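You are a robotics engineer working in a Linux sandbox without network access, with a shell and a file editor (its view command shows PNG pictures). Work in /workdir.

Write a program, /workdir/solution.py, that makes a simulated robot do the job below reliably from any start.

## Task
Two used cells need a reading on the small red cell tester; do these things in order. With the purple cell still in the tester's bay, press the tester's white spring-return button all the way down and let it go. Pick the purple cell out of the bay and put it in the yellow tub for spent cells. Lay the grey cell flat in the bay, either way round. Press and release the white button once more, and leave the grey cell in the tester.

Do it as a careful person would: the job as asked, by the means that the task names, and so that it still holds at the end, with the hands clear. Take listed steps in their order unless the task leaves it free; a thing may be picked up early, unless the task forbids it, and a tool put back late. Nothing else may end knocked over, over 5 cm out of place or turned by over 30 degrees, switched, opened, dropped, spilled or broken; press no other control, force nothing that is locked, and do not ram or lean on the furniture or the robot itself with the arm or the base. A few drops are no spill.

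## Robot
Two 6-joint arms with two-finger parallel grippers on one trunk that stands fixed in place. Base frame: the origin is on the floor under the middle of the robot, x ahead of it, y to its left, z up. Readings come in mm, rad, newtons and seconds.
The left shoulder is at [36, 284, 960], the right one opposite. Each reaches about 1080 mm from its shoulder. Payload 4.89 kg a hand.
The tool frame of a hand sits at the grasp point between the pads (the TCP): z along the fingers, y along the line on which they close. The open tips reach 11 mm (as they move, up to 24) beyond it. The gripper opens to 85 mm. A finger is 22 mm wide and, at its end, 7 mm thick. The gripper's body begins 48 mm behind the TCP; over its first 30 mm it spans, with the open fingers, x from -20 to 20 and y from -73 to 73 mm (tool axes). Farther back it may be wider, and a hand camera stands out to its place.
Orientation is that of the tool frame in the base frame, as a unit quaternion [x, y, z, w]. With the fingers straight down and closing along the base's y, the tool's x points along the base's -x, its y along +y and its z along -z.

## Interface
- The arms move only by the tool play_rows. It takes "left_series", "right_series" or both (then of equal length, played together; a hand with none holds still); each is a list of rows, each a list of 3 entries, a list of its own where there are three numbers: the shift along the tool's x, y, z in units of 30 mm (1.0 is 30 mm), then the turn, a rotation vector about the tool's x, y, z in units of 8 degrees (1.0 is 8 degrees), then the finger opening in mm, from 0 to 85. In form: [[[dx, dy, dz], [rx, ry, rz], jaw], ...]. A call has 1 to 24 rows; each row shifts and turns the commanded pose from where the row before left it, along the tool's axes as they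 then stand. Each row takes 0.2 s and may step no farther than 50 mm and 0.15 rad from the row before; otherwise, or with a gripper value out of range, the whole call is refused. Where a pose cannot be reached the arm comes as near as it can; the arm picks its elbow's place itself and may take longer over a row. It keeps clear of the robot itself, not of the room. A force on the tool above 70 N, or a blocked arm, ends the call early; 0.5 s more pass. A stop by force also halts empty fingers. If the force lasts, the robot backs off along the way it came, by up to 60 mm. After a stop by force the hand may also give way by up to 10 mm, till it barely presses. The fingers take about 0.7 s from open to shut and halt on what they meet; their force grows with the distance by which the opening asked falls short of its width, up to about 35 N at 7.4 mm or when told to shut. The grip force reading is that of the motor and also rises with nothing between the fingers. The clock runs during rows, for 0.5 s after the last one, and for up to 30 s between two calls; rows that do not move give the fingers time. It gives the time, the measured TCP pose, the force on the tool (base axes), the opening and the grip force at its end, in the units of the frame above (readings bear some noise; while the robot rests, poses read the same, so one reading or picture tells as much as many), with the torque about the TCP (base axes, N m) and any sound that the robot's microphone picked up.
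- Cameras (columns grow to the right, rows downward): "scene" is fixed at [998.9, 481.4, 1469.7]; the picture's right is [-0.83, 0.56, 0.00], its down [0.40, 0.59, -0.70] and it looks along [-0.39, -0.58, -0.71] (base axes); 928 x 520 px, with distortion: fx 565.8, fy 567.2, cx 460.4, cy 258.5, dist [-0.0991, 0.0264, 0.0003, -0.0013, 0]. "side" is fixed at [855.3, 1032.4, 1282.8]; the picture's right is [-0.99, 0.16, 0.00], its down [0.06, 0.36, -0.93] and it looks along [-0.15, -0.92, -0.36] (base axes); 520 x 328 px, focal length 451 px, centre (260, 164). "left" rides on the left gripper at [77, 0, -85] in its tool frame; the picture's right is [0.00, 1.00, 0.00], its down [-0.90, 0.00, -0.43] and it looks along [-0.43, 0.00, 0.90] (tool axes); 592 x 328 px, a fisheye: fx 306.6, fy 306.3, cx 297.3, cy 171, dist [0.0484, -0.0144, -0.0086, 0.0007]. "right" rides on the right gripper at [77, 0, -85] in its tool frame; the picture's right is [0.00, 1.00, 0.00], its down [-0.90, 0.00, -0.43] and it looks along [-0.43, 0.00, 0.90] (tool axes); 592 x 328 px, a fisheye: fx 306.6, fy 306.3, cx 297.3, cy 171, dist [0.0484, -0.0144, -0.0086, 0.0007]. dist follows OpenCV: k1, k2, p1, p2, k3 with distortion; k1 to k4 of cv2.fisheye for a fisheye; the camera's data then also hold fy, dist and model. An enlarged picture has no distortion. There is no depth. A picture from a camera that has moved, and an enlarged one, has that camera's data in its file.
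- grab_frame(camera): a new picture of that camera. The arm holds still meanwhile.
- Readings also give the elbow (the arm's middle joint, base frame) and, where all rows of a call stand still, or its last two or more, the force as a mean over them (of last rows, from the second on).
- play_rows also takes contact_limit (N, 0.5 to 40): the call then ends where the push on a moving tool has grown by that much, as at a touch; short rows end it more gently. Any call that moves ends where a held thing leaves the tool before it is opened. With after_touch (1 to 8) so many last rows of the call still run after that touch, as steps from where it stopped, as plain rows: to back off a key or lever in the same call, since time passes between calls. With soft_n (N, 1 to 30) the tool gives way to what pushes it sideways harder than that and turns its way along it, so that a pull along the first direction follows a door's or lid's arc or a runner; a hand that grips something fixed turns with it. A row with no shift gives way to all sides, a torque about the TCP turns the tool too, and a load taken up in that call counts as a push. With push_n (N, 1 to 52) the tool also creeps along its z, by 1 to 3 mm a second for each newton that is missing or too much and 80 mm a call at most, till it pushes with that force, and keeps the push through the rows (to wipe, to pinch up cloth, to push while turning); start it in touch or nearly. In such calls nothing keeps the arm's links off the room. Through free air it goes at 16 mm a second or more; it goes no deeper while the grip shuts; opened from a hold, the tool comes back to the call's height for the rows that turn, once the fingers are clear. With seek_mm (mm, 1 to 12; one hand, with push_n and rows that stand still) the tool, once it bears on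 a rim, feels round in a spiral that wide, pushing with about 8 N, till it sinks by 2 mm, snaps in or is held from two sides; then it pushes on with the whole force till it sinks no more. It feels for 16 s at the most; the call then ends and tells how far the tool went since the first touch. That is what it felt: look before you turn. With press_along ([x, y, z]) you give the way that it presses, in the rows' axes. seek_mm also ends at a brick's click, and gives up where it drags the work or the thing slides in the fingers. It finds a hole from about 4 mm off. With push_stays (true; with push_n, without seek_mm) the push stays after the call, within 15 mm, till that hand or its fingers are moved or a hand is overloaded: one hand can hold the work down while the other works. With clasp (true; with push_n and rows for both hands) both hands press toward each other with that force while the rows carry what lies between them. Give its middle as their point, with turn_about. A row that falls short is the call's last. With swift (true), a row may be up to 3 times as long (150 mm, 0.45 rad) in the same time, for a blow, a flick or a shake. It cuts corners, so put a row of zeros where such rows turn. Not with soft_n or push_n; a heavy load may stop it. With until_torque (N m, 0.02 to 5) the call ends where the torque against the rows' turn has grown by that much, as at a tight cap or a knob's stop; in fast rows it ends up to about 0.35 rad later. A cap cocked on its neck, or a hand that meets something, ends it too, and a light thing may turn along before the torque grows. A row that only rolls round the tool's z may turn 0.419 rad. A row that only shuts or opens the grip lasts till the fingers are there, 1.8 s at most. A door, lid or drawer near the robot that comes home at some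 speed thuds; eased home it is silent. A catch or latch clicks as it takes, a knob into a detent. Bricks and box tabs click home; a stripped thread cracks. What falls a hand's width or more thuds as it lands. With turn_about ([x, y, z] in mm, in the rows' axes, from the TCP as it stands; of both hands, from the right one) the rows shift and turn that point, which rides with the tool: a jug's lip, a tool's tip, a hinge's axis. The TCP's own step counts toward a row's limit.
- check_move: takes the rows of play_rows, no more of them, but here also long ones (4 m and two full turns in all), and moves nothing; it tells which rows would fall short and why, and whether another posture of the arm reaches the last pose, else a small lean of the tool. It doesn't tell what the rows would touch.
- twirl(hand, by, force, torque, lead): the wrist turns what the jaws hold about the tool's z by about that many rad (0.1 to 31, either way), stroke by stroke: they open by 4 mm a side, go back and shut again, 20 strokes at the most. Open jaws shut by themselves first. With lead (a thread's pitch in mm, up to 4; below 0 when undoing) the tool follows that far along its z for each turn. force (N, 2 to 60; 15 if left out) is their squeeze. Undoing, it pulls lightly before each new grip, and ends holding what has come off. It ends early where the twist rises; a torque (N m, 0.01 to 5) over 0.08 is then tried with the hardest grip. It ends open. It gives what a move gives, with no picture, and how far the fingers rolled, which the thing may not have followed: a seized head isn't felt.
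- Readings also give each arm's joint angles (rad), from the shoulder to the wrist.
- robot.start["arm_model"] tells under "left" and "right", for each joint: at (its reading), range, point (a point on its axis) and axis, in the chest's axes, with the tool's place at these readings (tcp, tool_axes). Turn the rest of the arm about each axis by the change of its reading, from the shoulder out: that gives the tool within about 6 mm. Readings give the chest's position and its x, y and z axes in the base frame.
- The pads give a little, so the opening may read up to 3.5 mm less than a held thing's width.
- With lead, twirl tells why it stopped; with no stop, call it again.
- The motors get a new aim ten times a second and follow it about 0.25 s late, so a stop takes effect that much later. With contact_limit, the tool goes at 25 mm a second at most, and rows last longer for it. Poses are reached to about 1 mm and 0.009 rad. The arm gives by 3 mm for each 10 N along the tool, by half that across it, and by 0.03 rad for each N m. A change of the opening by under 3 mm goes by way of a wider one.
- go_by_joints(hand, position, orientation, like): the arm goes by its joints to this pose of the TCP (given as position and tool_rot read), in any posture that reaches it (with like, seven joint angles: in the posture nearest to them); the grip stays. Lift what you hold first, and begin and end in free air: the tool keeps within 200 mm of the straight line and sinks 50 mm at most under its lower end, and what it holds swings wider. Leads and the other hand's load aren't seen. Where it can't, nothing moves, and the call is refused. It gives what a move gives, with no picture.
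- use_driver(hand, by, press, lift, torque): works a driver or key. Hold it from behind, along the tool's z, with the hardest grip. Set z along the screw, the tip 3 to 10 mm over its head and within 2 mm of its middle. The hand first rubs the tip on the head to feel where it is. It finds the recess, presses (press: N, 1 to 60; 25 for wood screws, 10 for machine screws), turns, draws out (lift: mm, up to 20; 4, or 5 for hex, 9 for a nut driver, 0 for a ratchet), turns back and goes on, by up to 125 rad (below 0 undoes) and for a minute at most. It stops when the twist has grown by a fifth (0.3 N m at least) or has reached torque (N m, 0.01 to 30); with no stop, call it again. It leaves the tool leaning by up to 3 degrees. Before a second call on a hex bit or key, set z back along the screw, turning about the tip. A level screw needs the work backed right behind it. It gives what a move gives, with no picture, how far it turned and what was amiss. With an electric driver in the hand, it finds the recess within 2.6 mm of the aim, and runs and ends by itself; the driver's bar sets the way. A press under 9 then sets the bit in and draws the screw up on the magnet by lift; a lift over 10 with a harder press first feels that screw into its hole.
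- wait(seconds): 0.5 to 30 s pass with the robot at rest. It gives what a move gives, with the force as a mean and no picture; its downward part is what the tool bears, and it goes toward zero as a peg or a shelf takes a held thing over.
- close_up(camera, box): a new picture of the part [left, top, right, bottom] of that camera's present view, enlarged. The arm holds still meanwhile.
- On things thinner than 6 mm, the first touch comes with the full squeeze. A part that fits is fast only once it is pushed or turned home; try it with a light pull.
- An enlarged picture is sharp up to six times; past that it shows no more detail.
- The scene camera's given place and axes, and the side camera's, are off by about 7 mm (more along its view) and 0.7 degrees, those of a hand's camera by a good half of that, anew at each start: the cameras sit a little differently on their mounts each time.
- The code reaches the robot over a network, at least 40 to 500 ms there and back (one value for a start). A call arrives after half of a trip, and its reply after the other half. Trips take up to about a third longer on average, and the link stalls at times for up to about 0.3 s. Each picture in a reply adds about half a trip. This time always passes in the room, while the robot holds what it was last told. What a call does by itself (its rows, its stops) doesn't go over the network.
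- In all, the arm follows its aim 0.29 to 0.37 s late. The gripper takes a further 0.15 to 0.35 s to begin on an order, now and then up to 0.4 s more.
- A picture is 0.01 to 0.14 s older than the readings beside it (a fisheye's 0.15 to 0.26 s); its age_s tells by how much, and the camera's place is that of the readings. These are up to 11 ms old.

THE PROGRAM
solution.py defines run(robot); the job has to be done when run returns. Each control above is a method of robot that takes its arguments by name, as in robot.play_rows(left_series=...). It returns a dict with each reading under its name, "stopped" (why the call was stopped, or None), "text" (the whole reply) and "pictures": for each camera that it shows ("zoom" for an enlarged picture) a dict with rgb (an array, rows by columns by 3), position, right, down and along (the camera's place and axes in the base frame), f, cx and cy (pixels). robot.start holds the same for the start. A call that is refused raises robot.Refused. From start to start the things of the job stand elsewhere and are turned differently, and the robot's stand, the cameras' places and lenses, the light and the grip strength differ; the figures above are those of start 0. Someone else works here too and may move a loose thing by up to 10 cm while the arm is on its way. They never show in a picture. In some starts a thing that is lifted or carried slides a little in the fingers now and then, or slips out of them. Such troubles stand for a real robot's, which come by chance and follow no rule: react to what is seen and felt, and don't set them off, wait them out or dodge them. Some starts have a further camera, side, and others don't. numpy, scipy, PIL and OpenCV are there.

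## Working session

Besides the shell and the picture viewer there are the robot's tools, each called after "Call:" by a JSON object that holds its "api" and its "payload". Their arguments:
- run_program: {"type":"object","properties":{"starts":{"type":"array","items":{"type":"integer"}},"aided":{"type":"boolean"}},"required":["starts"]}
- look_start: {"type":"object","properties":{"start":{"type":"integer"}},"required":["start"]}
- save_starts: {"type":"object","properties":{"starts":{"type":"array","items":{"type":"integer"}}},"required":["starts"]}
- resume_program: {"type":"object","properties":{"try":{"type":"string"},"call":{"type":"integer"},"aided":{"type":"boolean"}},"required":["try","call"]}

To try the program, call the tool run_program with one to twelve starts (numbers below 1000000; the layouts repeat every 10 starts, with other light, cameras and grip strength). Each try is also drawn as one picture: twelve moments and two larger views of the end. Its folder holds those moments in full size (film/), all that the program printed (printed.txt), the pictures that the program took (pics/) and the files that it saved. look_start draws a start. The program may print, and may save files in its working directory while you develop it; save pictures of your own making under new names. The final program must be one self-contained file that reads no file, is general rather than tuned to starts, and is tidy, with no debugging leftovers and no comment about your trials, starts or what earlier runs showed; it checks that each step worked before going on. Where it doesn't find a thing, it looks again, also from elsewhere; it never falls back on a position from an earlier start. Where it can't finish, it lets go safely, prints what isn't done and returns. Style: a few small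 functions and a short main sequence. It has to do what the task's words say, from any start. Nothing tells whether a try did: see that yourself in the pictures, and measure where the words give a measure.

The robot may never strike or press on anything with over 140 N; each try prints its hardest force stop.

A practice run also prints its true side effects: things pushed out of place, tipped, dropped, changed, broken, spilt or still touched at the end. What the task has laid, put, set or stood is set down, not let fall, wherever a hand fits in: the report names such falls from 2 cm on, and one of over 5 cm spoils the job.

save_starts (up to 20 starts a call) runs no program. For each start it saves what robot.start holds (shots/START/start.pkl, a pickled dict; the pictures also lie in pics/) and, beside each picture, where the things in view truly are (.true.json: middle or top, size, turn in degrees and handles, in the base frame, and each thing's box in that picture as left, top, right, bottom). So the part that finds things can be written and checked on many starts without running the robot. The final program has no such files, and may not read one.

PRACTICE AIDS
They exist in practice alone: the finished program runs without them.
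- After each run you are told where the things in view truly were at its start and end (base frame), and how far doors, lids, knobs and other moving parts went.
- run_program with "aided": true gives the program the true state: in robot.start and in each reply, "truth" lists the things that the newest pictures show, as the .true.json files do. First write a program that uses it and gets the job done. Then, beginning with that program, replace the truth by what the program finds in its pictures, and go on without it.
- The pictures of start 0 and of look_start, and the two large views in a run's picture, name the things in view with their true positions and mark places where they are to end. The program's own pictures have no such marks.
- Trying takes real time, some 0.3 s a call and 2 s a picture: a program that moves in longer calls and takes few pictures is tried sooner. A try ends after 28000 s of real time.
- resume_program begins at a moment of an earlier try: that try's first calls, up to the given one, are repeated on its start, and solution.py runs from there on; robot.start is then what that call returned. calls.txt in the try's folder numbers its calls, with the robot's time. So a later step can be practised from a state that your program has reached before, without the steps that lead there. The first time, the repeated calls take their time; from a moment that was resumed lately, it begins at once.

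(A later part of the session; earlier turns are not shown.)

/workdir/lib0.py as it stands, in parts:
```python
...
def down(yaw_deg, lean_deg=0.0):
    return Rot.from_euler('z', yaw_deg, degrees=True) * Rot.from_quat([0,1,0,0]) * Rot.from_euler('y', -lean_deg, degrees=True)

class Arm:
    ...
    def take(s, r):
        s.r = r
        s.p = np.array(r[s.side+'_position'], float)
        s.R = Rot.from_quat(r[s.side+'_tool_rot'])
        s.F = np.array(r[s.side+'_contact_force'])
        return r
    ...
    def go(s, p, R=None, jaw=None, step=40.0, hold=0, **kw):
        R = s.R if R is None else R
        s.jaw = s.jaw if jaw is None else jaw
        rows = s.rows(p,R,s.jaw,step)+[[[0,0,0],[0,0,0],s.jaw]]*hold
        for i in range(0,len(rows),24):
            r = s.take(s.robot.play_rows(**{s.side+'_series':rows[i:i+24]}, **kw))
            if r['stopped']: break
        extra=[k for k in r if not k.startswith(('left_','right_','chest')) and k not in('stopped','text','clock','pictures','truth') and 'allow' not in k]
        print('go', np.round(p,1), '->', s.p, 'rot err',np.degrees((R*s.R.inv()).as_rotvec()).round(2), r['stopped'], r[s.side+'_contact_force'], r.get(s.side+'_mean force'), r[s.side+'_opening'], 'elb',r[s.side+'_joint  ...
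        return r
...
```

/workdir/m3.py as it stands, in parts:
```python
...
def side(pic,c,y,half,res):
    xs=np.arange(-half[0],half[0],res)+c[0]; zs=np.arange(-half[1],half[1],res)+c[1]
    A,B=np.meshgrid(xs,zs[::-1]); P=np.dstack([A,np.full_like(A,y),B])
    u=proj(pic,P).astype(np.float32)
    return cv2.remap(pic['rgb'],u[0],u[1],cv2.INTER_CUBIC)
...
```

View /workdir/pics/a.png

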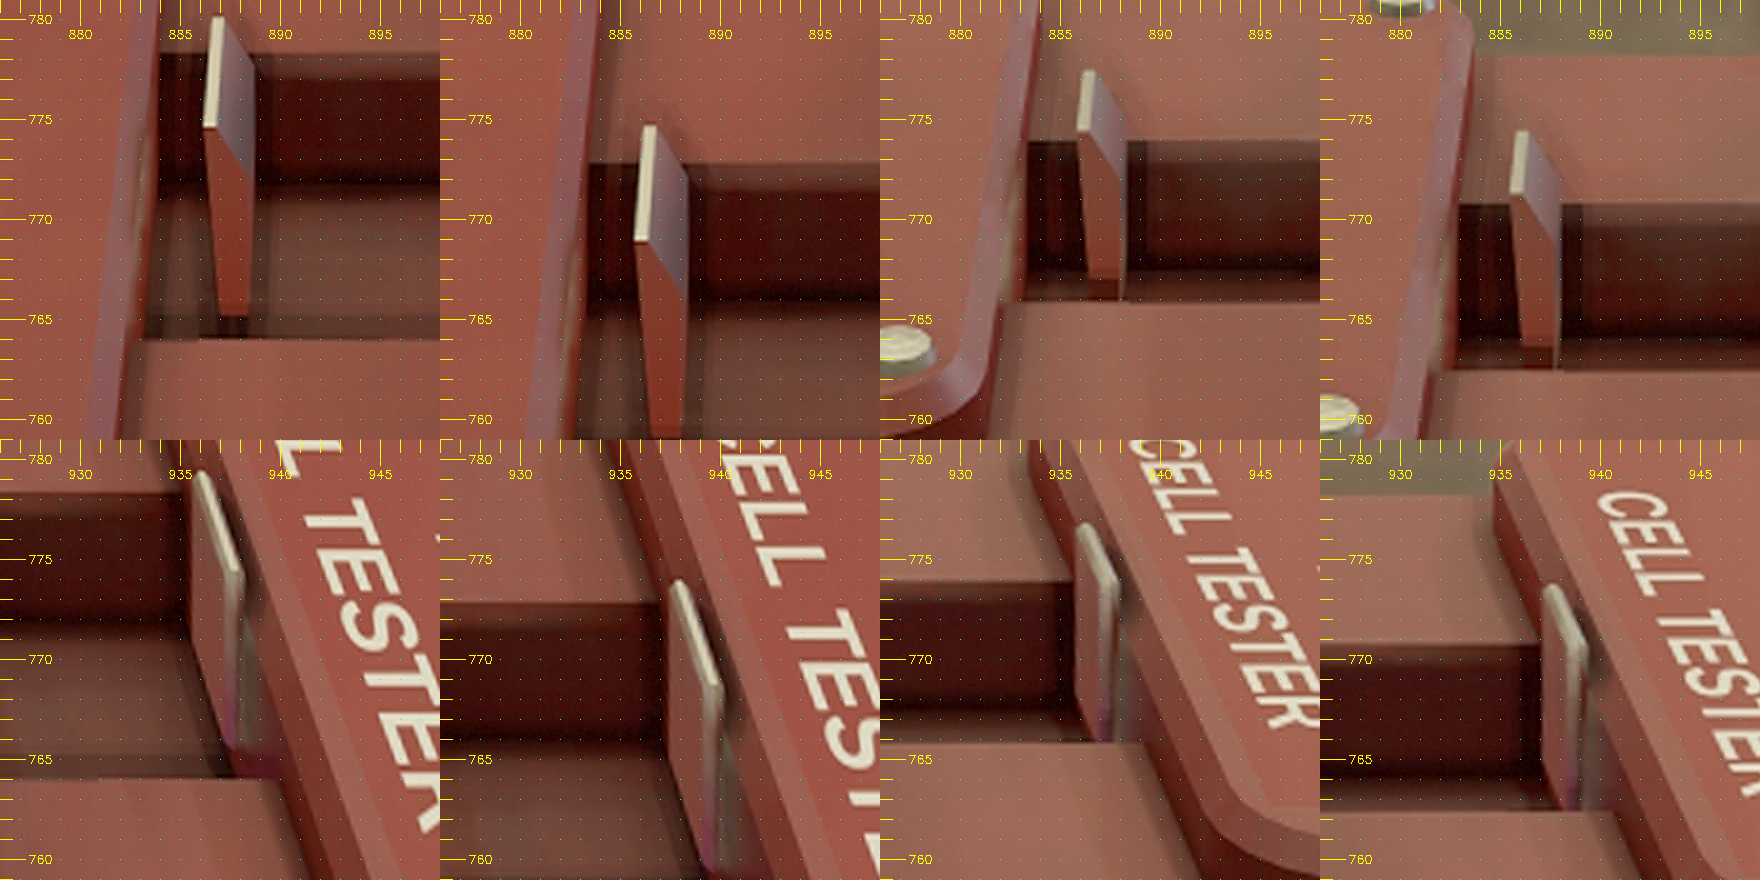

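View /workdir/pics/b.png

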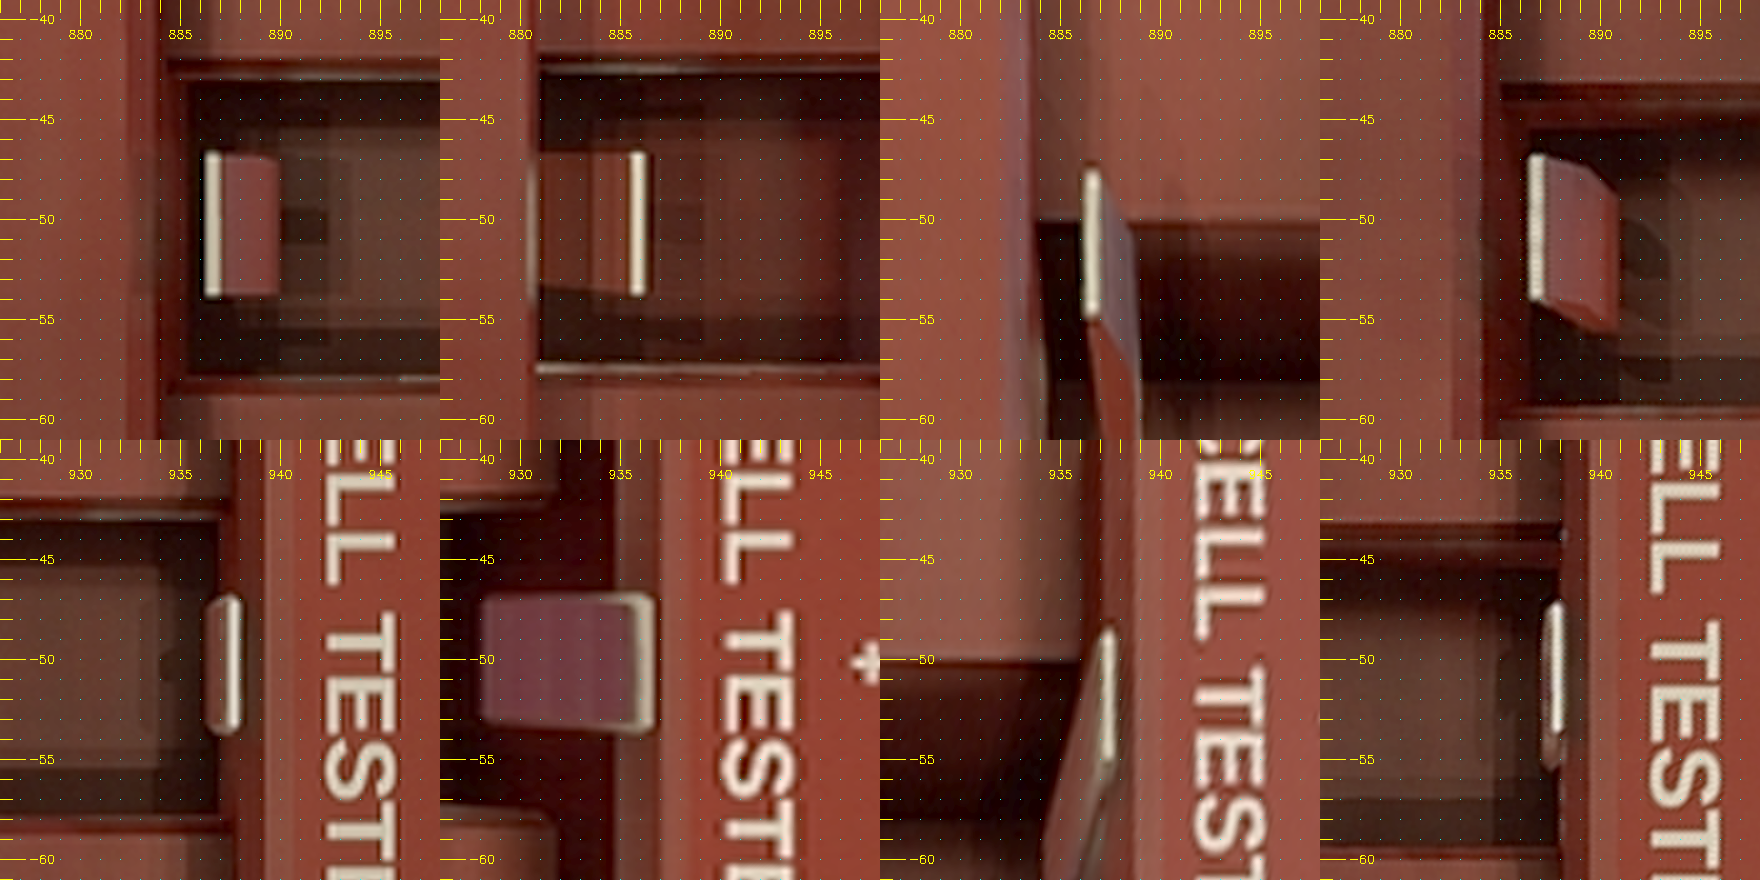

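```bash
cd /workdir; sed -i "s/{k:r\[k\] for k in extra})/[k[:40] for k in extra])/; s/round(2), r\['stopped'\],/round(2), (r['stopped'] or '')[:18],/" lib0.py; cat lib0.py > solution.py; cat >> solution.py <<'E'

def run(robot):
    a = Arm(robot,'right')
    R=down(0,20)
    a.go([850,-150,850],R,jaw=0,hold=3)
    def rel(d,n=1,rot=(0,0,0),**kw):
        rows=[[list(map(float,R.inv().apply(d)/30/n)),[x/8/n for x in rot],0.0]]*n
        p0=a.p.copy()
        r=a.take(robot.play_rows(right_series=rows,**kw))
        print('rel',d,n,kw,'moved',(a.p-p0).round(1),a.p,a.r['right_tool_rot'],a.F,(r['stopped'] or '')[:18],r['clock'])
        return r
    for i in range(10): rel([0.2,0,0])
    for i in range(8): rel([0,0,1.0*(-1)**i])
    for i in range(10): rel([0,10.0*(-1)**i,0])
    for i in range(6): rel([0,10.0*(-1)**i,0],4,contact_limit=5)
    for i in range(4): rel([0,0,0],1,rot=(0,1*(-1)**i,0))
    # button
    tip=lambda R:R.apply([11,0,24.1])
    a.go(np.array([863,-67,790])-tip(R),R)
    a.go(np.array([863,-67,790])-tip(R),R)
    rel([0,0,-20],10,contact_limit=1.5)
    def tr():
        r=robot.grab_frame(camera='right')
        print('   ',[(t['name'][-12:],t.get('centre'),t.get('now')) for t in r['truth'] if 'tester' in t['name'] or 'purple' in t['name']])
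    for i in range(9):
        rel([0,0,-0.6]); r=a.take(robot.wait(seconds=0.5)); print('    F',r['right_mean force'],(a.p+tip(a.R)).round(1),[k for k in r if 'sound' in k or 'hear' in k]); tr()
        if r['right_mean force'][2]>14: break
    print(r['text'])
    rel([0,0,20],2)
    tr()
    a.go(np.array([825,-50,800])-tip(R),R)
    a.go(np.array([825,-50,760])-tip(R),R,step=10)
    rel([14,0,0],14,contact_limit=4); tr()
    rel([-10,0,20],2);tr()
E
```

```text
(no output)
```

Call:
{"api": "run_program", "payload": {"starts": [0], "aided": true}}

```text
start 0: the program ran to its end; ended at 81 s after 77 calls; force stops 0; side effects: none; picture: runs/005_start0/film.png
truly, at the start (base frame, mm): cell tester test button middle [863.0, -67.0, 773.0], slid to -0.0 (shut 0.0, open 2.0); used purple alkaline cell middle [912.0, -50.0, 776.0], turned -90.0 degrees; spent cell tub top [784.0, 186.0, 752.0], turned 108.0 degrees; used grey alkaline cell middle [832.0, -333.0, 757.0], turned 126.0 degrees; cell tester bay top [912.0, -50.0, 762.0], turned -90.0 degrees; spent cell tub middle [784.0, 186.0, 775.0], turned 108.0 degrees; spent alkaline cell middle [793.0, 189.0, 759.0], turned 108.0 degrees; spent alkaline cell middle [808.0, 194.0, 759.0], turned 108.0 degrees
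truly, at the end (base frame, mm): cell tester test button middle [863.0, -67.0, 773.0], slid to -0.0 (shut 0.0, open 2.0); used purple alkaline cell middle [912.0, -50.0, 776.0], turned -90.0 degrees; spent cell tub top [784.0, 186.0, 752.0], turned 108.0 degrees; used grey alkaline cell middle [832.0, -333.0, 757.0], turned 126.0 degrees; cell tester bay top [912.0, -50.0, 762.0], turned -90.0 degrees; cell tester middle [900.0, -50.0, 763.0], turned -90.0 degrees; speed knob middle [1045.0, -6.0, 782.0], turned to 0.0 degrees (shut 0.0, open 270.0); spent cell tub middle [784.0, 186.0, 775.0], turned 108.0 degrees; spent alkaline cell middle [793.0, 189.0, 759.0], turned 108.0 degrees; spent alkaline cell middle [808.0, 194.0, 759.0], turned 108.0 degrees; fan rig switch middle [1049.0, 80.0, 779.0], slid to 0.0 (shut 0.0, open 8.0); fan rig middle [1070.0, 40.0, 783.0], turned -90.0 degrees; fan rig shaft middle [1088.0, 26.0, 821.0], turned to 0.0 degrees (shut 0.0, open 360.0); tray of used cells middle [1090.0, -185.0, 761.0], turned -90.0 degrees; rechargeable cell middle [1099.0, -185.0, 759.0], turned -90.0 degrees; rechargeable cell middle [1117.0, -185.0, 759.0], turned -90.0 degrees
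truly, parts that move: cell tester test button slides from 0 (shut) to 2 (open) mm: -0 at the start, -0 to 2.5 on the way, -0 at the end; speed knob turns from 0 (shut) to 270 (open) degrees: 0 at the start, 0 to 0 on the way, 0 at the end; fan rig shaft turns from 0 (shut) to 360 (open) degrees: 0 at the start, 0 to 0 on the way, 0 at the end; fan rig switch slides from 0 (shut) to 8 (open) mm: 0 at the start, 0 to 0 on the way, 0 at the end; contact leaf slides from 0 (shut) to 3 (open) mm: -0 at the start, -0 to -0 on the way, -0 at the end
[-0.85, -0.63, 7.48] [862.3 -67.1 773.9] []
    [(' test button', [863.0, -67.0, 771.0], 2.5), ('lkaline cell', [912.0, -50.0, 776.0], None), ('l tester bay', None, None), ('cell tester', [900.0, -50.0, 763.0], None)]
rel [0, 0, -0.6] 1 {} moved [0. 0. 0.] [864.3 -67.1 800.3] [0.002, 0.984, -0.001, 0.176] [ 0.  -0.5  7.9]  72.2
    F [-0.71, -0.16, 7.43] [862.3 -67.1 773.9] []
    [(' test button', [863.0, -67.0, 771.0], 2.5), ('lkaline cell', [912.0, -50.0, 776.0], None), ('l tester bay', None, None), ('cell tester', [900.0, -50.0, 763.0], None)]
clock: 73.3
left_position: [522.8, 201.1, 1051.1]
left_tool_rot: [0.0, 1.0, 0.0, 0.0]
left_contact_force: [0.3, 1.3, -0.7]
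left_mean force: [0.06, 0.1, -0.16]
left_wrist_torque: [0.01, -0.02, -0.01]
left_opening: 85.1
left_gripper_force: 0.0
left_joint angles: [0.176, 0.031, 0.0, 1.775, 1.806, 1.571, 0.176]
left_elbow: [72.0, 412.9, 1387.9]
right_position: [864.3, -67.1, 800.3]
right_tool_rot: [0.002, 0.984, -0.001, 0.176]
right_contact_force: [-0.9, -0.6, 7.1]
right_mean force: [-0.71, -0.16, 7.43]
right_wrist_torque: [0.0, 0.03, -0.02]
right_opening: 0.1
right_gripper_force: 25.0
right_joint angles: [0.288, 1.0, 0.0, 1.094, 2.435, 1.672, 0.276]
right_elbow: [399.5, -313.5, 1191.3]
chest position: [-0.1, 0.1, 960.1]
chest axes: [[1.0, 0.0, 0.0002], [0.0, 1.0, 0.0], [-0.0002, 0.0, 1.0]]
rel [0, 0, 20] 2 {} moved [-1.1  0.1 15.6] [863.2 -67.  815.9] [0.002, 0.984, -0.001, 0.175] [ 0.5  0.3 -0.5]  74.9
    [(' test button', [863.0, -67.0, 773.0], -0.0), ('lkaline cell', [912.0, -50.0, 776.0], None), ('l tester bay', None, None), ('cell tester', [900.0, -50.0, 763.0], None)]
go [827.1 -50.  826.4] -> [827.2 -50.2 826.4] rot err [-0.19 -0.19 -0.27]  [0.0, 0.3, 0.1] None 0.1 elb 1.201 76.3 []
go [827.1 -50.  786.4] -> [827.1 -49.8 792. ] rot err [-0.04  0.51  0.23]  [-3.1, -2.0, 11.0] None 0.1 elb 1.215 78.0 []
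rel [14, 0, 0] 14 {'contact_limit': 4} moved [0.1 0.  0.1] [827.2 -49.8 792.1] [0.003, 0.984, -0.001, 0.178] [0.6 0.1 0.8] stopped in row 3 ( 79.2
    [(' test button', [863.0, -67.0, 773.0], -0.0), ('lkaline cell', [912.0, -50.0, 776.0], None), ('l tester bay', None, None), ('cell tester', [900.0, -50.0, 763.0], None)]
rel [-10, 0, 20] 2 {} moved [-11.2  -1.   19. ] [816.  -50.8 811.1] [0.003, 0.984, -0.001, 0.178] [ 0.1 -0.4 -0.1]  80.7
    [(' test button', [863.0, -67.0, 773.0], -0.0), ('lkaline cell', [912.0, -50.0, 776.0], None), ('l tester bay', None, None), ('cell tester', [900.0, -50.0, 763.0], None)]
```

```bash
cd /workdir; cut -c1-220 runs/005_start0/printed.txt | grep -v "^left\|^chest"
```

```text
go [ 850 -150  850] -> [ 848.7 -150.   850.9] rot err [-0.02 -0.19  0.11]  [0.5, 0.2, 0.4] [0.75, 0.35, -0.07] 0.1 elb 1.279 3.2 []
rel [0.2, 0, 0] 1 {} moved [ 0.9 -0.7  0. ] [ 849.6 -150.7  850.9] [0.001, 0.985, 0.0, 0.172] [ 0.2  0.5 -0.3]  4.2
rel [0.2, 0, 0] 1 {} moved [ 0.3  1.  -0.2] [ 849.9 -149.7  850.7] [0.001, 0.985, 0.0, 0.172] [ 0.7 -0.6  0.4]  5.3
rel [0.2, 0, 0] 1 {} moved [0.  0.  0.1] [ 849.9 -149.7  850.8] [0.001, 0.985, 0.0, 0.172] [ 0.5  0.2 -0.7]  6.3
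rel [0.2, 0, 0] 1 {} moved [ 1.  -0.6  0.2] [ 850.9 -150.3  851. ] [0.001, 0.985, 0.0, 0.172] [-0.3  0.4 -0.1]  7.3
rel [0.2, 0, 0] 1 {} moved [-0.1  0.  -0.1] [ 850.8 -150.3  850.9] [0.001, 0.985, 0.0, 0.172] [-0.4  0.7 -0.6]  8.4
rel [0.2, 0, 0] 1 {} moved [ 1.1 -0.8 -1.2] [ 851.9 -151.1  849.7] [0.002, 0.985, 0.0, 0.172] [-0.1 -0.8 -0.5]  9.4
rel [0.2, 0, 0] 1 {} moved [-0.1  0.1  0.1] [ 851.8 -151.   849.8] [0.001, 0.985, 0.0, 0.172] [0.7 0.3 0.4]  10.4
rel [0.2, 0, 0] 1 {} moved [0. 0. 0.] [ 851.8 -151.   849.8] [0.001, 0.985, 0.0, 0.172] [-0.2  0.  -0.7]  11.5
rel [0.2, 0, 0] 1 {} moved [0. 0. 0.] [ 851.8 -151.   849.8] [0.001, 0.985, 0.0, 0.172] [0.2 0.3 0. ]  12.5
rel [0.2, 0, 0] 1 {} moved [0.7 1.  0. ] [ 852.5 -150.   849.8] [0.001, 0.985, 0.0, 0.172] [-0.7 -0.3 -0.5]  13.6
rel [0, 0, 1.0] 1 {} moved [ 0.7 -0.7  0.9] [ 853.2 -150.7  850.7] [0.001, 0.985, 0.0, 0.172] [-0.8  0.6  0.1]  14.6
rel [0, 0, -1.0] 1 {} moved [-0.1 -0.1 -1.1] [ 853.1 -150.8  849.6] [0.001, 0.985, 0.0, 0.172] [-0.6 -0.6 -0.1]  15.6
rel [0, 0, 1.0] 1 {} moved [-0.6  0.7  1. ] [ 852.5 -150.1  850.6] [0.001, 0.985, 0.0, 0.172] [-0.2 -0.3  0.1]  16.7
rel [0, 0, -1.0] 1 {} moved [ 0.2 -0.2 -1.2] [ 852.7 -150.3  849.4] [0.001, 0.985, 0.0, 0.172] [ 0.8 -0.4  0. ]  17.7
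rel [0, 0, 1.0] 1 {} moved [-0.1  0.   0.4] [ 852.6 -150.3  849.8] [0.001, 0.985, 0.0, 0.172] [-0.1  0.3  0.1]  18.7
rel [0, 0, -1.0] 1 {} moved [0. 0. 0.] [ 852.6 -150.3  849.8] [0.001, 0.985, 0.0, 0.172] [ 0.3  0.5 -0.1]  19.8
rel [0, 0, 1.0] 1 {} moved [-1.1 -0.3  0.9] [ 851.5 -150.6  850.7] [0.001, 0.985, 0.0, 0.172] [-0.4 -0.1  0.1]  20.8
rel [0, 0, -1.0] 1 {} moved [-0.1  0.  -1.2] [ 851.4 -150.6  849.5] [0.001, 0.985, 0.0, 0.172] [0.5 0.3 0.8]  21.9
rel [0, 10.0, 0] 1 {} moved [0.5 9.7 0. ] [ 851.9 -140.9  849.5] [0.002, 0.985, 0.0, 0.172] [ 0.9 -0.6  0.1]  22.9
rel [0, -10.0, 0] 1 {} moved [  0.2 -10.    0.2] [ 852.1 -150.9  849.7] [0.001, 0.985, 0.0, 0.172] [ 0.5 -0.4  0.2]  23.9
rel [0, 10.0, 0] 1 {} moved [-0.5 10.5 -0.2] [ 851.6 -140.4  849.5] [0.002, 0.985, -0.001, 0.172] [0.  0.6 0.1]  24.9
rel [0, -10.0, 0] 1 {} moved [ 0.9 -9.9  0. ] [ 852.5 -150.3  849.5] [0.001, 0.985, 0.0, 0.172] [-0.1  0.5  0.5]  26.0
rel [0, 10.0, 0] 1 {} moved [-0.8  9.6 -0.2] [ 851.7 -140.7  849.3] [0.002, 0.985, 0.0, 0.172] [-1.4 -0.3  0.6]  27.1
rel [0, -10.0, 0] 1 {} moved [-0.4 -9.7  1.2] [ 851.3 -150.4  850.5] [0.001, 0.985, 0.0, 0.172] [-0.4 -0.6  0.9]  28.1
rel [0, 10.0, 0] 1 {} moved [ 0.   9.8 -0.5] [ 851.3 -140.6  850. ] [0.002, 0.985, 0.0, 0.172] [0.2 0.  0.2]  29.1
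rel [0, -10.0, 0] 1 {} moved [  0.6 -10.1  -0.3] [ 851.9 -150.7  849.7] [0.001, 0.985, 0.0, 0.172] [-0.3 -1.4 -0.5]  30.2
rel [0, 10.0, 0] 1 {} moved [ 0.5 10.4  0. ] [ 852.4 -140.3  849.7] [0.002, 0.985, 0.0, 0.172] [0.6 0.1 0.2]  31.2
rel [0, -10.0, 0] 1 {} moved [  0.7 -10.4   0.1] [ 853.1 -150.7  849.8] [0.001, 0.985, 0.0, 0.172] [ 0.1  0.3 -0.2]  32.2
rel [0, 10.0, 0] 4 {'contact_limit': 5} moved [-1.  10.9 -0.4] [ 852.1 -139.8  849.4] [0.002, 0.985, 0.0, 0.172] [-0.6  0.8 -0.2]  33.9
rel [0, -10.0, 0] 4 {'contact_limit': 5} moved [  0.3 -10.2   0.7] [ 852.4 -150.   850.1] [0.001, 0.985, 0.0, 0.172] [-0.3  0.3 -0.3]  35.5
rel [0, 10.0, 0] 4 {'contact_limit': 5} moved [-0.1  9.9 -0.6] [ 852.3 -140.1  849.5] [0.002, 0.985, 0.0, 0.172] [ 0.   0.2 -0.5]  37.1
rel [0, -10.0, 0] 4 {'contact_limit': 5} moved [  0.7 -10.2   0.4] [ 853.  -150.3  849.9] [0.002, 0.985, 0.0, 0.172] [0.5 0.2 0.5]  38.8
rel [0, 10.0, 0] 4 {'contact_limit': 5} moved [-0.4  9.9 -1.2] [ 852.6 -140.4  848.7] [0.002, 0.985, 0.0, 0.172] [ 0.9  0.  -0.2]  40.4
rel [0, -10.0, 0] 4 {'contact_limit': 5} moved [ -0.7 -10.1   1.2] [ 851.9 -150.5  849.9] [0.001, 0.985, 0.0, 0.172] [-0.1 -0.2  1.4]  42.1
rel [0, 0, 0] 1 {} moved [ 0.   0.1 -0.1] [ 851.9 -150.4  849.8] [0.001, 0.986, -0.002, 0.166] [-0.5  0.  -0.1]  43.1
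rel [0, 0, 0] 1 {} moved [-0.1  0.   0.1] [ 851.8 -150.4  849.9] [0.001, 0.985, 0.0, 0.172] [ 1.3 -1.1 -0.7]  44.1
rel [0, 0, 0] 1 {} moved [ 0.   0.  -0.1] [ 851.8 -150.4  849.8] [0.001, 0.986, -0.002, 0.166] [ 0.2 -0.3  0. ]  45.2
rel [0, 0, 0] 1 {} moved [-0.1  0.   0.2] [ 851.7 -150.4  850. ] [0.001, 0.985, 0.0, 0.172] [ 0.   0.2 -0.3]  46.4
go [865.1 -67.  816.4] -> [867.  -66.9 817.5] rot err [ 0.04  0.17 -0.23]  [0.5, 0.8, 0.3] None 0.1 elb 1.079 48.0 []
go [865.1 -67.  816.4] -> [864.5 -67.4 815.6] rot err [0.07 0.15 0.25]  [0.4, -1.3, -0.4] None 0.1 elb 1.089 49.1 []
rel [0, 0, -20] 10 {'contact_limit': 1.5} moved [ -0.2   0.  -14.6] [864.3 -67.4 801. ] [0.002, 0.985, -0.001, 0.175] [0.  0.  1.3] stopped in row 10  51.7
rel [0, 0, -0.6] 1 {} moved [0. 0. 0.] [864.3 -67.4 801. ] [0.002, 0.985, -0.001, 0.175] [-0.1 -0.2  2.1]  52.7
    F [0.32, 0.08, 1.58] [862.2 -67.4 774.5] []
    [(' test button', [863.0, -67.0, 771.0], 2.1), ('lkaline cell', [912.0, -50.0, 776.0], None), ('l tester bay', None, None), ('cell tester', [900.0, -50.0, 763.0], None)]
rel [0, 0, -0.6] 1 {} moved [ 0.   0.  -0.4] [864.2 -67.4 800.5] [0.002, 0.985, -0.001, 0.175] [ 0.6 -0.6  1.6]  55.1
    F [0.46, 0.14, 1.7] [862.2 -67.4 774.1] []
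    [(' test button', [863.0, -67.0, 771.0], 2.5), ('lkaline cell', [912.0, -50.0, 776.0], None), ('l tester bay', None, None), ('cell tester', [900.0, -50.0, 763.0], None)]
rel [0, 0, -0.6] 1 {} moved [0. 0. 0.] [864.2 -67.4 800.5] [0.002, 0.985, -0.001, 0.175] [0.7 0.1 1.1]  57.6
    F [0.42, -0.28, 1.89] [862.2 -67.4 774.1] []
    [(' test button', [863.0, -67.0, 771.0], 2.5), ('lkaline cell', [912.0, -50.0, 776.0], None), ('l tester bay', None, None), ('cell tester', [900.0, -50.0, 763.0], None)]
rel [0, 0, -0.6] 1 {} moved [0.1 0.2 0. ] [864.3 -67.2 800.5] [0.002, 0.985, -0.001, 0.175] [-0.1 -0.5  3.5]  60.0
    F [0.32, -0.01, 2.57] [862.3 -67.1 774.1] []
    [(' test button', [863.0, -67.0, 771.0], 2.5), ('lkaline cell', [912.0, -50.0, 776.0], None), ('l tester bay', None, None), ('cell tester', [900.0, -50.0, 763.0], None)]
rel [0, 0, -0.6] 1 {} moved [0. 0. 0.] [864.3 -67.1 800.5] [0.002, 0.985, -0.001, 0.175] [-0.1 -0.3  4. ]  62.4
    F [-0.12, -0.22, 4.2] [862.3 -67.1 774.1] []
    [(' test button', [863.0, -67.0, 771.0], 2.5), ('lkaline cell', [912.0, -50.0, 776.0], None), ('l tester bay', None, None), ('cell tester', [900.0, -50.0, 763.0], None)]
rel [0, 0, -0.6] 1 {} moved [0. 0. 0.] [864.3 -67.1 800.5] [0.002, 0.985, -0.001, 0.175] [-0.3  0.3  3.5]  64.8
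    F [-0.16, -0.32, 4.11] [862.3 -67.1 774.1] []
    [(' test button', [863.0, -67.0, 771.0], 2.5), ('lkaline cell', [912.0, -50.0, 776.0], None), ('l tester bay', None, None), ('cell tester', [900.0, -50.0, 763.0], None)]
rel [0, 0, -0.6] 1 {} moved [ 0.   0.  -0.1] [864.3 -67.1 800.4] [0.002, 0.984, -0.001, 0.176] [ 0.2 -0.2  5.3]  67.3
    F [-0.53, -0.06, 5.74] [862.3 -67.1 774. ] []
    [(' test button', [863.0, -67.0, 771.0], 2.5), ('lkaline cell', [912.0, -50.0, 776.0], None), ('l tester bay', None, None), ('cell tester', [900.0, -50.0, 763.0], None)]
rel [0, 0, -0.6] 1 {} moved [ 0.   0.  -0.1] [864.3 -67.1 800.3] [0.002, 0.984, -0.001, 0.176] [-0.1  0.   7.8]  69.7
    F [-0.85, -0.63, 7.48] [862.3 -67.1 773.9] []
    [(' test button', [863.0, -67.0, 771.0], 2.5), ('lkaline cell', [912.0, -50.0, 776.0], None), ('l tester bay', None, None), ('cell tester', [900.0, -50.0, 763.0], None)]
rel [0, 0, -0.6] 1 {} moved [0. 0. 0.] [864.3 -67.1 800.3] [0.002, 0.984, -0.001, 0.176] [ 0.  -0.5  7.9]  72.2
    F [-0.71, -0.16, 7.43] [862.3 -67.1 773.9] []
    [(' test button', [863.0, -67.0, 771.0], 2.5), ('lkaline cell', [912.0, -50.0, 776.0], None), ('l tester bay', None, None), ('cell tester', [900.0, -50.0, 763.0], None)]
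clock: 73.3
right_position: [864.3, -67.1, 800.3]
right_tool_rot: [0.002, 0.984, -0.001, 0.176]
right_contact_force: [-0.9, -0.6, 7.1]
right_mean force: [-0.71, -0.16, 7.43]
right_wrist_torque: [0.0, 0.03, -0.02]
right_opening: 0.1
right_gripper_force: 25.0
right_joint angles: [0.288, 1.0, 0.0, 1.094, 2.435, 1.672, 0.276]
right_elbow: [399.5, -313.5, 1191.3]
rel [0, 0, 20] 2 {} moved [-1.1  0.1 15.6] [863.2 -67.  815.9] [0.002, 0.984, -0.001, 0.175] [ 0.5  0.3 -0.5]  74.9
    [(' test button', [863.0, -67.0, 773.0], -0.0), ('lkaline cell', [912.0, -50.0, 776.0], None), ('l tester bay', None, None), ('cell tester', [900.0, -50.0, 763.0], None)]
go [827.1 -50.  826.4] -> [827.2 -50.2 826.4] rot err [-0.19 -0.19 -0.27]  [0.0, 0.3, 0.1] None 0.1 elb 1.201 76.3 []
go [827.1 -50.  786.4] -> [827.1 -49.8 792. ] rot err [-0.04  0.51  0.23]  [-3.1, -2.0, 11.0] None 0.1 elb 1.215 78.0 []
rel [14, 0, 0] 14 {'contact_limit': 4} moved [0.1 0.  0.1] [827.2 -49.8 792.1] [0.003, 0.984, -0.001, 0.178] [0.6 0.1 0.8] stopped in row 3 ( 79.2
    [(' test button', [863.0, -67.0, 773.0], -0.0), ('lkaline cell', [912.0, -50.0, 776.0], None), ('l tester bay', None, None), ('cell tester', [900.0, -50.0, 763.0], None)]
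rel [-10, 0, 20] 2 {} moved [-11.2  -1.   19. ] [816.  -50.8 811.1] [0.003, 0.984, -0.001, 0.178] [ 0.1 -0.4 -0.1]  80.7
    [(' test button', [863.0, -67.0, 773.0], -0.0), ('lkaline cell', [912.0, -50.0, 776.0], None), ('l tester bay', None, None), ('cell tester', [900.0, -50.0, 763.0], None)]
```

```bash
cd /workdir; cat > reach.py <<'E'
import numpy as np
from scipy.spatial.transform import Rotation as Rot
def slack(side,p,R):
    s=1 if side=='right' else -1
    B=np.array([60,-420*s,960.]);z=R[:,2]
    W=p-242*z-B;D=np.hypot(*W[:2]);h=np.arctan2(W[1],W[0])-s*np.arcsin(134/D)
    n=np.array([-np.sin(h),np.cos(h),0]);u=np.cross(z,n);u/=np.linalg.norm(u)
    roll=np.arctan2(R[:,1]@u,-R[:,0]@u)
    return 817-np.linalg.norm(W-100*u-134*s*n),np.degrees(roll)
def pose(yaw,lean,bank=0):
    return (Rot.from_euler('ZXY',[yaw,bank,180-lean],degrees=True)).as_matrix()
if __name__=='__main__':
  print('purple, left')
  for T in[(912,-50),(962,0),(962,50),(912,50)]:
    for bank in(0,5,10,15,20):
        out=[]
        for lean in(0,10,20,25,30,35,40):
            R=pose(-90,lean,bank)
            c=np.array([*T,773.]);p=c-R@[11*np.sign(lean),0,24.2]
            out.append(round(min(slack('left',p,R)[0],slack('left',p+[0,0,25],R)[0])))
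        print(T,bank,out,R[:,2].round(2))
  print('grey')
  for side in('right','left'):
   for T in[(912,-50),(962,0),(962,50),(912,50)]:
     out=[]
     for lean in(0,10,15,20,25,30,35,40):
        R=pose(0,lean);c=np.array([T[0]-4,T[1],769.]);p=c-R@[11*np.sign(lean),0,24.2]
        out.append(round(min(slack(side,p,R)[0],slack(side,p+[0,0,25],R)[0])))
     print(side,T,out,slack(side,p,pose(180,-25)))
E
python3 reach.py
```

```text
purple, left
(912, -50) 0 [-53, -36, -15, -5, 4, 12, 19] [ 0.   -0.64 -0.77]
(912, -50) 5 [-32, -15, 5, 14, 22, 29, 35] [ 0.07 -0.64 -0.76]
(912, -50) 10 [-12, 5, 24, 32, 40, 46, 50] [ 0.13 -0.64 -0.75]
(912, -50) 15 [8, 24, 42, 50, 56, 61, 64] [ 0.2  -0.64 -0.74]
(912, -50) 20 [26, 41, 59, 66, 71, 75, 76] [ 0.26 -0.64 -0.72]
(962, 0) 0 [-75, -60, -42, -34, -26, -19, -13] [ 0.   -0.64 -0.77]
(962, 0) 5 [-53, -38, -21, -14, -7, -1, 4] [ 0.07 -0.64 -0.76]
(962, 0) 10 [-32, -18, -1, 6, 11, 16, 20] [ 0.13 -0.64 -0.75]
(962, 0) 15 [-12, 2, 17, 24, 29, 32, 35] [ 0.2  -0.64 -0.74]
(962, 0) 20 [6, 20, 35, 40, 44, 47, 48] [ 0.26 -0.64 -0.72]
(962, 50) 0 [-55, -41, -25, -18, -11, -5, 0] [ 0.   -0.64 -0.77]
(962, 50) 5 [-33, -19, -4, 3, 8, 13, 17] [ 0.07 -0.64 -0.76]
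(962, 50) 10 [-11, 2, 16, 22, 27, 31, 34] [ 0.13 -0.64 -0.75]
(962, 50) 15 [9, 22, 36, 41, 45, 48, 49] [ 0.2  -0.64 -0.74]
(962, 50) 20 [28, 41, 53, 58, 61, 63, 63] [ 0.26 -0.64 -0.72]
(912, 50) 0 [-9, 5, 22, 30, 37, 43, 49] [ 0.   -0.64 -0.77]
(912, 50) 5 [13, 27, 44, 51, 57, 62, 67] [ 0.07 -0.64 -0.76]
(912, 50) 10 [35, 48, 64, 70, 76, 80, 83] [ 0.13 -0.64 -0.75]
(912, 50) 15 [55, 68, 83, 89, 93, 96, 98] [ 0.2  -0.64 -0.74]
(912, 50) 20 [74, 87, 101, 106, 109, 112, 112] [ 0.26 -0.64 -0.72]
grey
right (912, -50) [-5, 29, 49, 68, 86, 102, 116, 127] (np.float64(93.08112562524377), np.float64(-164.26102304105333))
right (962, 0) [-71, -38, -18, 1, 18, 34, 47, 58] (np.float64(25.05749046228516), np.float64(-162.28620688711104))
right (962, 50) [-93, -61, -42, -23, -6, 9, 22, 33] (np.float64(0.5021327113075813), np.float64(-159.51517096366985))
right (912, 50) [-49, -17, 2, 20, 37, 52, 65, 75] (np.float64(43.683060548022695), np.float64(-158.33719337959496))
left (912, -50) [-49, -17, 2, 20, 37, 52, 65, 75] (np.float64(43.683060548022695), np.float64(158.33719337959496))
left (962, 0) [-71, -38, -18, 1, 18, 34, 47, 58] (np.float64(25.05749046228516), np.float64(162.28620688711104))
left (962, 50) [-51, -17, 3, 22, 40, 56, 70, 82] (np.float64(47.44814983439892), np.float64(165.16909354709622))
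left (912, 50) [-5, 29, 49, 68, 86, 102, 116, 127] (np.float64(93.08112562524377), np.float64(164.26102304105333))
```

```bash
cd /workdir; cat > aided.py <<'E'
import itertools, pickle
import numpy as np, cv2
from scipy.spatial.transform import Rotation

UP = np.array([0., 0., 1.])
FLIP = np.diag([-1., 1., -1.])
CAMERA = np.array([77., 0., -84.5])
CAMERA_AXES = np.array([[0, 1, 0], [-0.9028, 0, -0.4301], [-0.4301, 0, 0.9028]]).T
LOG = []

def spin(v): return Rotation.from_rotvec(v).as_matrix()
def heading(yaw): return np.array([np.cos(yaw), np.sin(yaw), 0.])
def attitude(yaw, lean=0., bank=0.):
    return Rotation.from_euler('ZXY', [yaw, bank, np.pi - lean]).as_matrix()
def split(R):
    axis = np.cross(-UP, R[:, 2]); s = np.linalg.norm(axis)
    tilt = axis * (np.arctan2(s, -R[2, 2]) / max(s, 1e-9))
    y = (spin(-tilt) @ R)[:, 1]
    return np.r_[tilt[:2], np.arctan2(-y[0], y[1])]
def join(a): return spin([a[0], a[1], 0]) @ spin(a[2] * UP) @ FLIP
def nib(R):
    return R @ [11 * np.clip(-R[2, 0] / 0.05, -1, 1), 0, 24.2]

def project(pic, P):
    d = np.asarray(P, float) - pic['position']
    x, y, z = d @ pic['right'], d @ pic['down'], d @ pic['along']
    if pic.get('model') == 'fisheye':
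        r = np.hypot(x, y) + 1e-9; t = np.arctan2(r, z)
        s = t * np.polyval([*pic['dist'][::-1], 1], t * t) / r
    else:
        k = pic.get('dist', [0, 0])
        s = np.polyval([k[1], k[0], 1], (x * x + y * y) / z ** 2) / z
    return np.stack([pic['cx'] + pic['f'] * x * s, pic['cy'] + pic.get('fy', pic['f']) * y * s], -1)

class Hand:
    def __init__(self, robot, side):
        self.robot, self.side, self.jaw = robot, side, 85.
        self.sign = 1 if side == 'right' else -1
        self.base = np.array([60., -420. * self.sign, 960.])
        self.note(robot.start)
        self.home = self.p.copy()
        self.lens = robot.start['pictures'][side]
    def note(self, r):
        g = lambda n: r[f'{self.side}_{n}']
        self.p, self.R = np.array(g('position')), Rotation.from_quat(g('tool_rot')).as_matrix()
        self.opening = g('opening'); self.force = np.array(r.get(f'{self.side}_mean force', g('contact_force')))
        self.r = r
        return r
    def slack(self, p, R):
        w = p - 242 * R[:, 2] - self.base
        n = heading(np.arctan2(w[1], w[0]) + np.pi / 2 - self.sign * np.arcsin(134 / np.hypot(*w[:2])))
        u = np.cross(R[:, 2], n)
        return 817 - np.linalg.norm(w - 100 * u / np.linalg.norm(u) - 134 * self.sign * n)
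    def move(self, p, R=None, jaw=None, step=30., hold=0, tag='', **options):
        R = self.R if R is None else R
        self.jaw = self.jaw if jaw is None else jaw
        a, b = split(self.R), split(R)
        n = int(max(np.linalg.norm(p - self.p) / step, np.linalg.norm(b - a) / min(0.12, step / 50)) + 1)
        turns = [join(a + (b - a) * i / n) for i in range(n + 1)]
        rows = [[(A.T @ (p - self.p) / n / 30).tolist(), (Rotation.from_matrix(A.T @ B).as_rotvec(degrees=True) / 8).tolist(), self.jaw] for A, B in zip(turns, turns[1:])]
        rows += [[[0, 0, 0], [0, 0, 0], self.jaw]] * hold
        for i in range(0, len(rows), 24):
            r = self.note(self.robot.play_rows(**{self.side + '_series': rows[i:i + 24]}, **options))
            if r['stopped']: break
        extra = [(k, v) for k, v in r.items() if not k.startswith(('left_', 'right_', 'chest')) and k not in ('stopped', 'text', 'clock', 'pictures', 'truth') and 'allow' not in k and 'stopped in' not in k]
        print(f"{r['clock']:6.1f} {self.side[0]} {tag:9s} nib", (self.p + nib(self.R)).round(1), 'err', (self.p - p).round(1), 'F', self.force.round(1), 'w', self.opening, 'slack %.0f' % self.slack(p, R), (r['stopped'] or '')[:75], extra or '')
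        return r['stopped']
    def grip(self, jaw):
        self.jaw = jaw
        r = self.note(self.robot.play_rows(**{self.side + '_series': [[[0, 0, 0], [0, 0, 0], jaw]] * 3}))
        print(f"{r['clock']:6.1f} {self.side[0]} grip {jaw}", (self.p + nib(self.R)).round(1), self.force, self.opening, r[self.side + '_gripper_force'])
    def shot(self, target, radius, tag):
        C = self.R @ CAMERA_AXES
        cam = dict(self.lens, position=self.p + self.R @ CAMERA, right=C[:, 0], down=C[:, 1], along=C[:, 2])
        u, v = project(cam, target); h = cam['f'] * radius / np.linalg.norm(target - cam['position'])
        box = [int(max(u - h, 0)), int(max(v - h, 0)), int(min(u + h, 592)), int(min(v + h, 328))]
        r = self.robot.close_up(camera=self.side, box=box)
        LOG.append(dict(tag=tag, side=self.side, p=self.p, R=self.R, w=self.opening, pic=r['pictures']['zoom'], truth=r.get('truth'), target=target))
        return r
    def view(self, target, twist, tilt, distance=190, tag=''):
        out = np.arctan2(*(target - self.base)[1::-1])
        for t in np.radians(np.arange(tilt, 50, 3)):
            R = join([*(t * heading(out - np.pi / 2))[:2], np.radians(twist)])
            p = target - R @ (CAMERA + distance * CAMERA_AXES[:, 2])
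            if self.slack(p, R) > 15: break
        self.move(p, R, tag='view', hold=2)
        return self.shot(target, 75, tag)
    def rise(self, z=830, **kw):
        p = self.p + UP * (z - (self.p + nib(self.R))[2])
        while self.slack(p, self.R) < 8: p = p - 3 * heading(np.arctan2(*(p - self.base)[1::-1]))
        return self.move(p, tag='rise', **kw)
    def over(self, point, R, z=830, **kw):
        p = np.r_[point[:2], z] - nib(R)
        while self.slack(p, R) < 8: p = p - 3 * heading(np.arctan2(*(p - self.base)[1::-1]))
        return self.move(p, R, tag='over', **kw)
    def to(self, point, R=None, **kw):
        R = self.R if R is None else R
        return self.move(point - nib(R), R, **kw)
    def fits(self, point, R):
        return min(self.slack(point - nib(R) + dz * UP, R) for dz in (0, 25)) > 12

KNOWN = {}
def truth(robot, r=None):
    r = r or robot.grab_frame(camera='scene')
    for t in r['truth']:
        KNOWN[t['name'] + ('top' if 'top' in t else '')] = t
    return KNOWN
def show(r):
    print('      truth', [(t['name'][-18:], t.get('centre'), t.get('yaw'), t.get('tilt'), t.get('now')) for t in r['truth'] if any(k in t['name'] for k in ('purple', 'grey', 'leaf', 'button')) or t['name'] == 'cell tester'])
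def scene(robot, tag, target=None):
    r = robot.grab_frame(camera='scene')
    LOG.append(dict(tag=tag, side='scene', pic=r['pictures']['scene'], truth=r.get('truth')))
    truth(robot, r)
    if target is not None:
        u, v = project(r['pictures']['scene'], target)
        r = robot.close_up(camera='scene', box=[int(max(u - 75, 0)), int(max(v - 43, 0)), int(min(u + 75, 928)), int(min(v + 43, 520))])
        LOG.append(dict(tag=tag + '_zoom', side='scene', pic=r['pictures']['zoom'], truth=r.get('truth')))
    show(r)

def press(hand, point, tag, yaw=0., limit=6):
    R = next(R for R in (attitude(yaw, np.radians(l)) for l in range(10, 46, 5)) if hand.fits(point, R))
    hand.over(point, R, jaw=0)
    hand.to(point + 6 * UP, R, step=10, tag=tag)
    hand.to(point - 8 * UP, R, step=1.2, contact_limit=limit, tag=tag)
    hand.rise()

def grasp(hand, c, yaw, lean, bank, depth=4.):
    R = attitude(yaw, lean, bank)
    down = attitude(yaw, 0, bank)[:, 2]
    point = c + depth * down
    hand.over(point - 30 * down, R, jaw=26)
    hand.to(point - 18 * down, R, step=10, tag='pre')
    show(hand.shot(c, 50, 'pregrasp'))
    hand.to(point, R, step=2, contact_limit=3, tag='down')
    hand.grip(0)
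    hand.to(point + 25 * UP, R, step=8, tag='lift')
    show(hand.shot(hand.p + hand.R @ [10, 0, 20], 40, 'held'))

def run(robot):
    try: job(robot)
    finally: pickle.dump(LOG, open('log.pkl', 'wb'))

def job(robot):
    L, Rt = Hand(robot, 'left'), Hand(robot, 'right')
    K = truth(robot, robot.start)
    bay = np.array(K['cell tester baytop']['top'])
    button = bay + [-49, -17, 15]
    scene(robot, 'start', np.array(K['used grey alkaline cell']['centre']))
    for twist, tilt in ((0, 5), (110, 15), (-110, 35)):
        L.view(bay + [-12, 0, 11], twist, tilt, tag='tester')
    press(L, button, 'button')
    truth(robot, L.view(bay + [0, 0, 11], -120, 20, tag='purple'))
    c = np.array(K['used purple alkaline cell']['centre']) - 0.3 * UP
    opts = sorted(itertools.product(range(10, 36, 5), range(0, 26, 5)), key=lambda o: o[0] + 2.5 * o[1])
    lean, bank = np.radians(next(o for o in opts if L.fits(c - 4 * UP, attitude(-np.pi / 2, *np.radians(o)))))
    print('purple lean, bank', np.degrees([lean, bank]))
    grasp(L, c, -np.pi / 2, lean, bank)
    L.rise()
    scene(robot, 'tub')
    tub = np.array(K['spent cell tubtop']['top'])
    truth(robot, L.view(tub + 30 * UP, -100, 15, 220, tag='tub'))
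    tub = np.array(K['spent cell tubtop']['top'])
    yaws = (np.radians(K['spent cell tubtop']['yaw']) + np.arange(4) * np.pi / 2 + np.pi) % (2 * np.pi) - np.pi
    yaw = max(yaws, key=lambda y: L.slack(tub, attitude(y, lean)))
    R = attitude(yaw, lean)
    spot = tub + 2 * heading(yaw)
    L.over(spot, R)
    L.to(spot + 58 * UP, R, step=10, tag='tub')
    show(L.shot(tub + 45 * UP, 70, 'overtub'))
    L.to(spot + 12 * UP, R, step=3, contact_limit=2, tag='tub')
    show(L.shot(L.p + L.R @ [0, 0, 20], 70, 'intub'))
    L.grip(22)
    L.rise(step=10)
    show(L.view(tub + 10 * UP, -120, 20, 220, tag='tubdone'))
    L.move(L.home, FLIP, jaw=85)

    scene(robot, 'grey')
    g = K['used grey alkaline cell']; c = np.array(g['centre'])
    H = Rt
    for twist, tilt in ((0, 5), (110, 15), (-110, 35)):
        H.view(bay + [-12, 0, 11], twist, tilt, tag='empty')
    H.view(c, -120, 20, tag='grey')
    truth(robot, H.view(c, 0, 5, tag='grey'))
    g = K['used grey alkaline cell']; c = np.array(g['centre'])
    yaws = (np.radians(g['yaw']) + np.arange(2) * np.pi + np.pi) % (2 * np.pi) - np.pi
    opts = sorted(itertools.product(yaws, np.radians(range(10, 41, 5)), np.radians([0, -5, 5, -10, 10])), key=lambda o: o[1] + 3 * abs(o[2]) + 0.01 * abs(o[0]))
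    yaw, lean, bank = next(o for o in opts if H.fits(c - 4 * UP, attitude(*o)) and H.fits(bay + [-2, 0, 7], attitude(0, o[1])))
    print('grey', np.degrees([yaw, lean, bank]))
    grasp(H, c, yaw, lean, bank, 3.5)
    H.rise()
    tip = np.radians(10)
    R = attitude(0, lean + tip)
    H.over(bay, R)
    H.to(bay + [7, 0, 30], R, step=10, tag='bay')
    show(H.shot(bay + [-10, 0, 20], 50, 'overbay'))
    H.to(bay + [7, 0, 13], R, step=2, contact_limit=3, tag='bay')
    show(H.shot(bay + [-10, 0, 10], 50, 'inbay'))
    H.to(bay + [-8, 0, 13], R, step=1, contact_limit=8, tag='leaf')
    show(H.shot(bay + [-10, 0, 10], 50, 'leaf'))
    n = H.p + nib(H.R)
    R = attitude(0, lean)
    H.to(n + [-0.8, 0, -4], R, step=1, tag='level', hold=2)
    show(H.shot(bay + [-10, 0, 10], 50, 'level'))
    H.to(n + [-0.8, 0, -9], R, step=1, contact_limit=4, tag='sink')
    show(H.shot(bay + [-10, 0, 10], 50, 'sunk'))
    H.grip(24)
    H.rise(step=10)
    show(H.view(bay + [0, 0, 11], 110, 20, tag='laid'))
    press(H, bay + [0, 0, 15], 'seat', limit=8)
    H.jaw = 85.
    show(H.view(bay + [0, 0, 11], -110, 20, tag='seated'))
    press(H, button, 'button')
    H.move(H.home, FLIP, jaw=85)
    scene(robot, 'end', bay)
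E
cp aided.py solution.py
```

```text
(no output)
```

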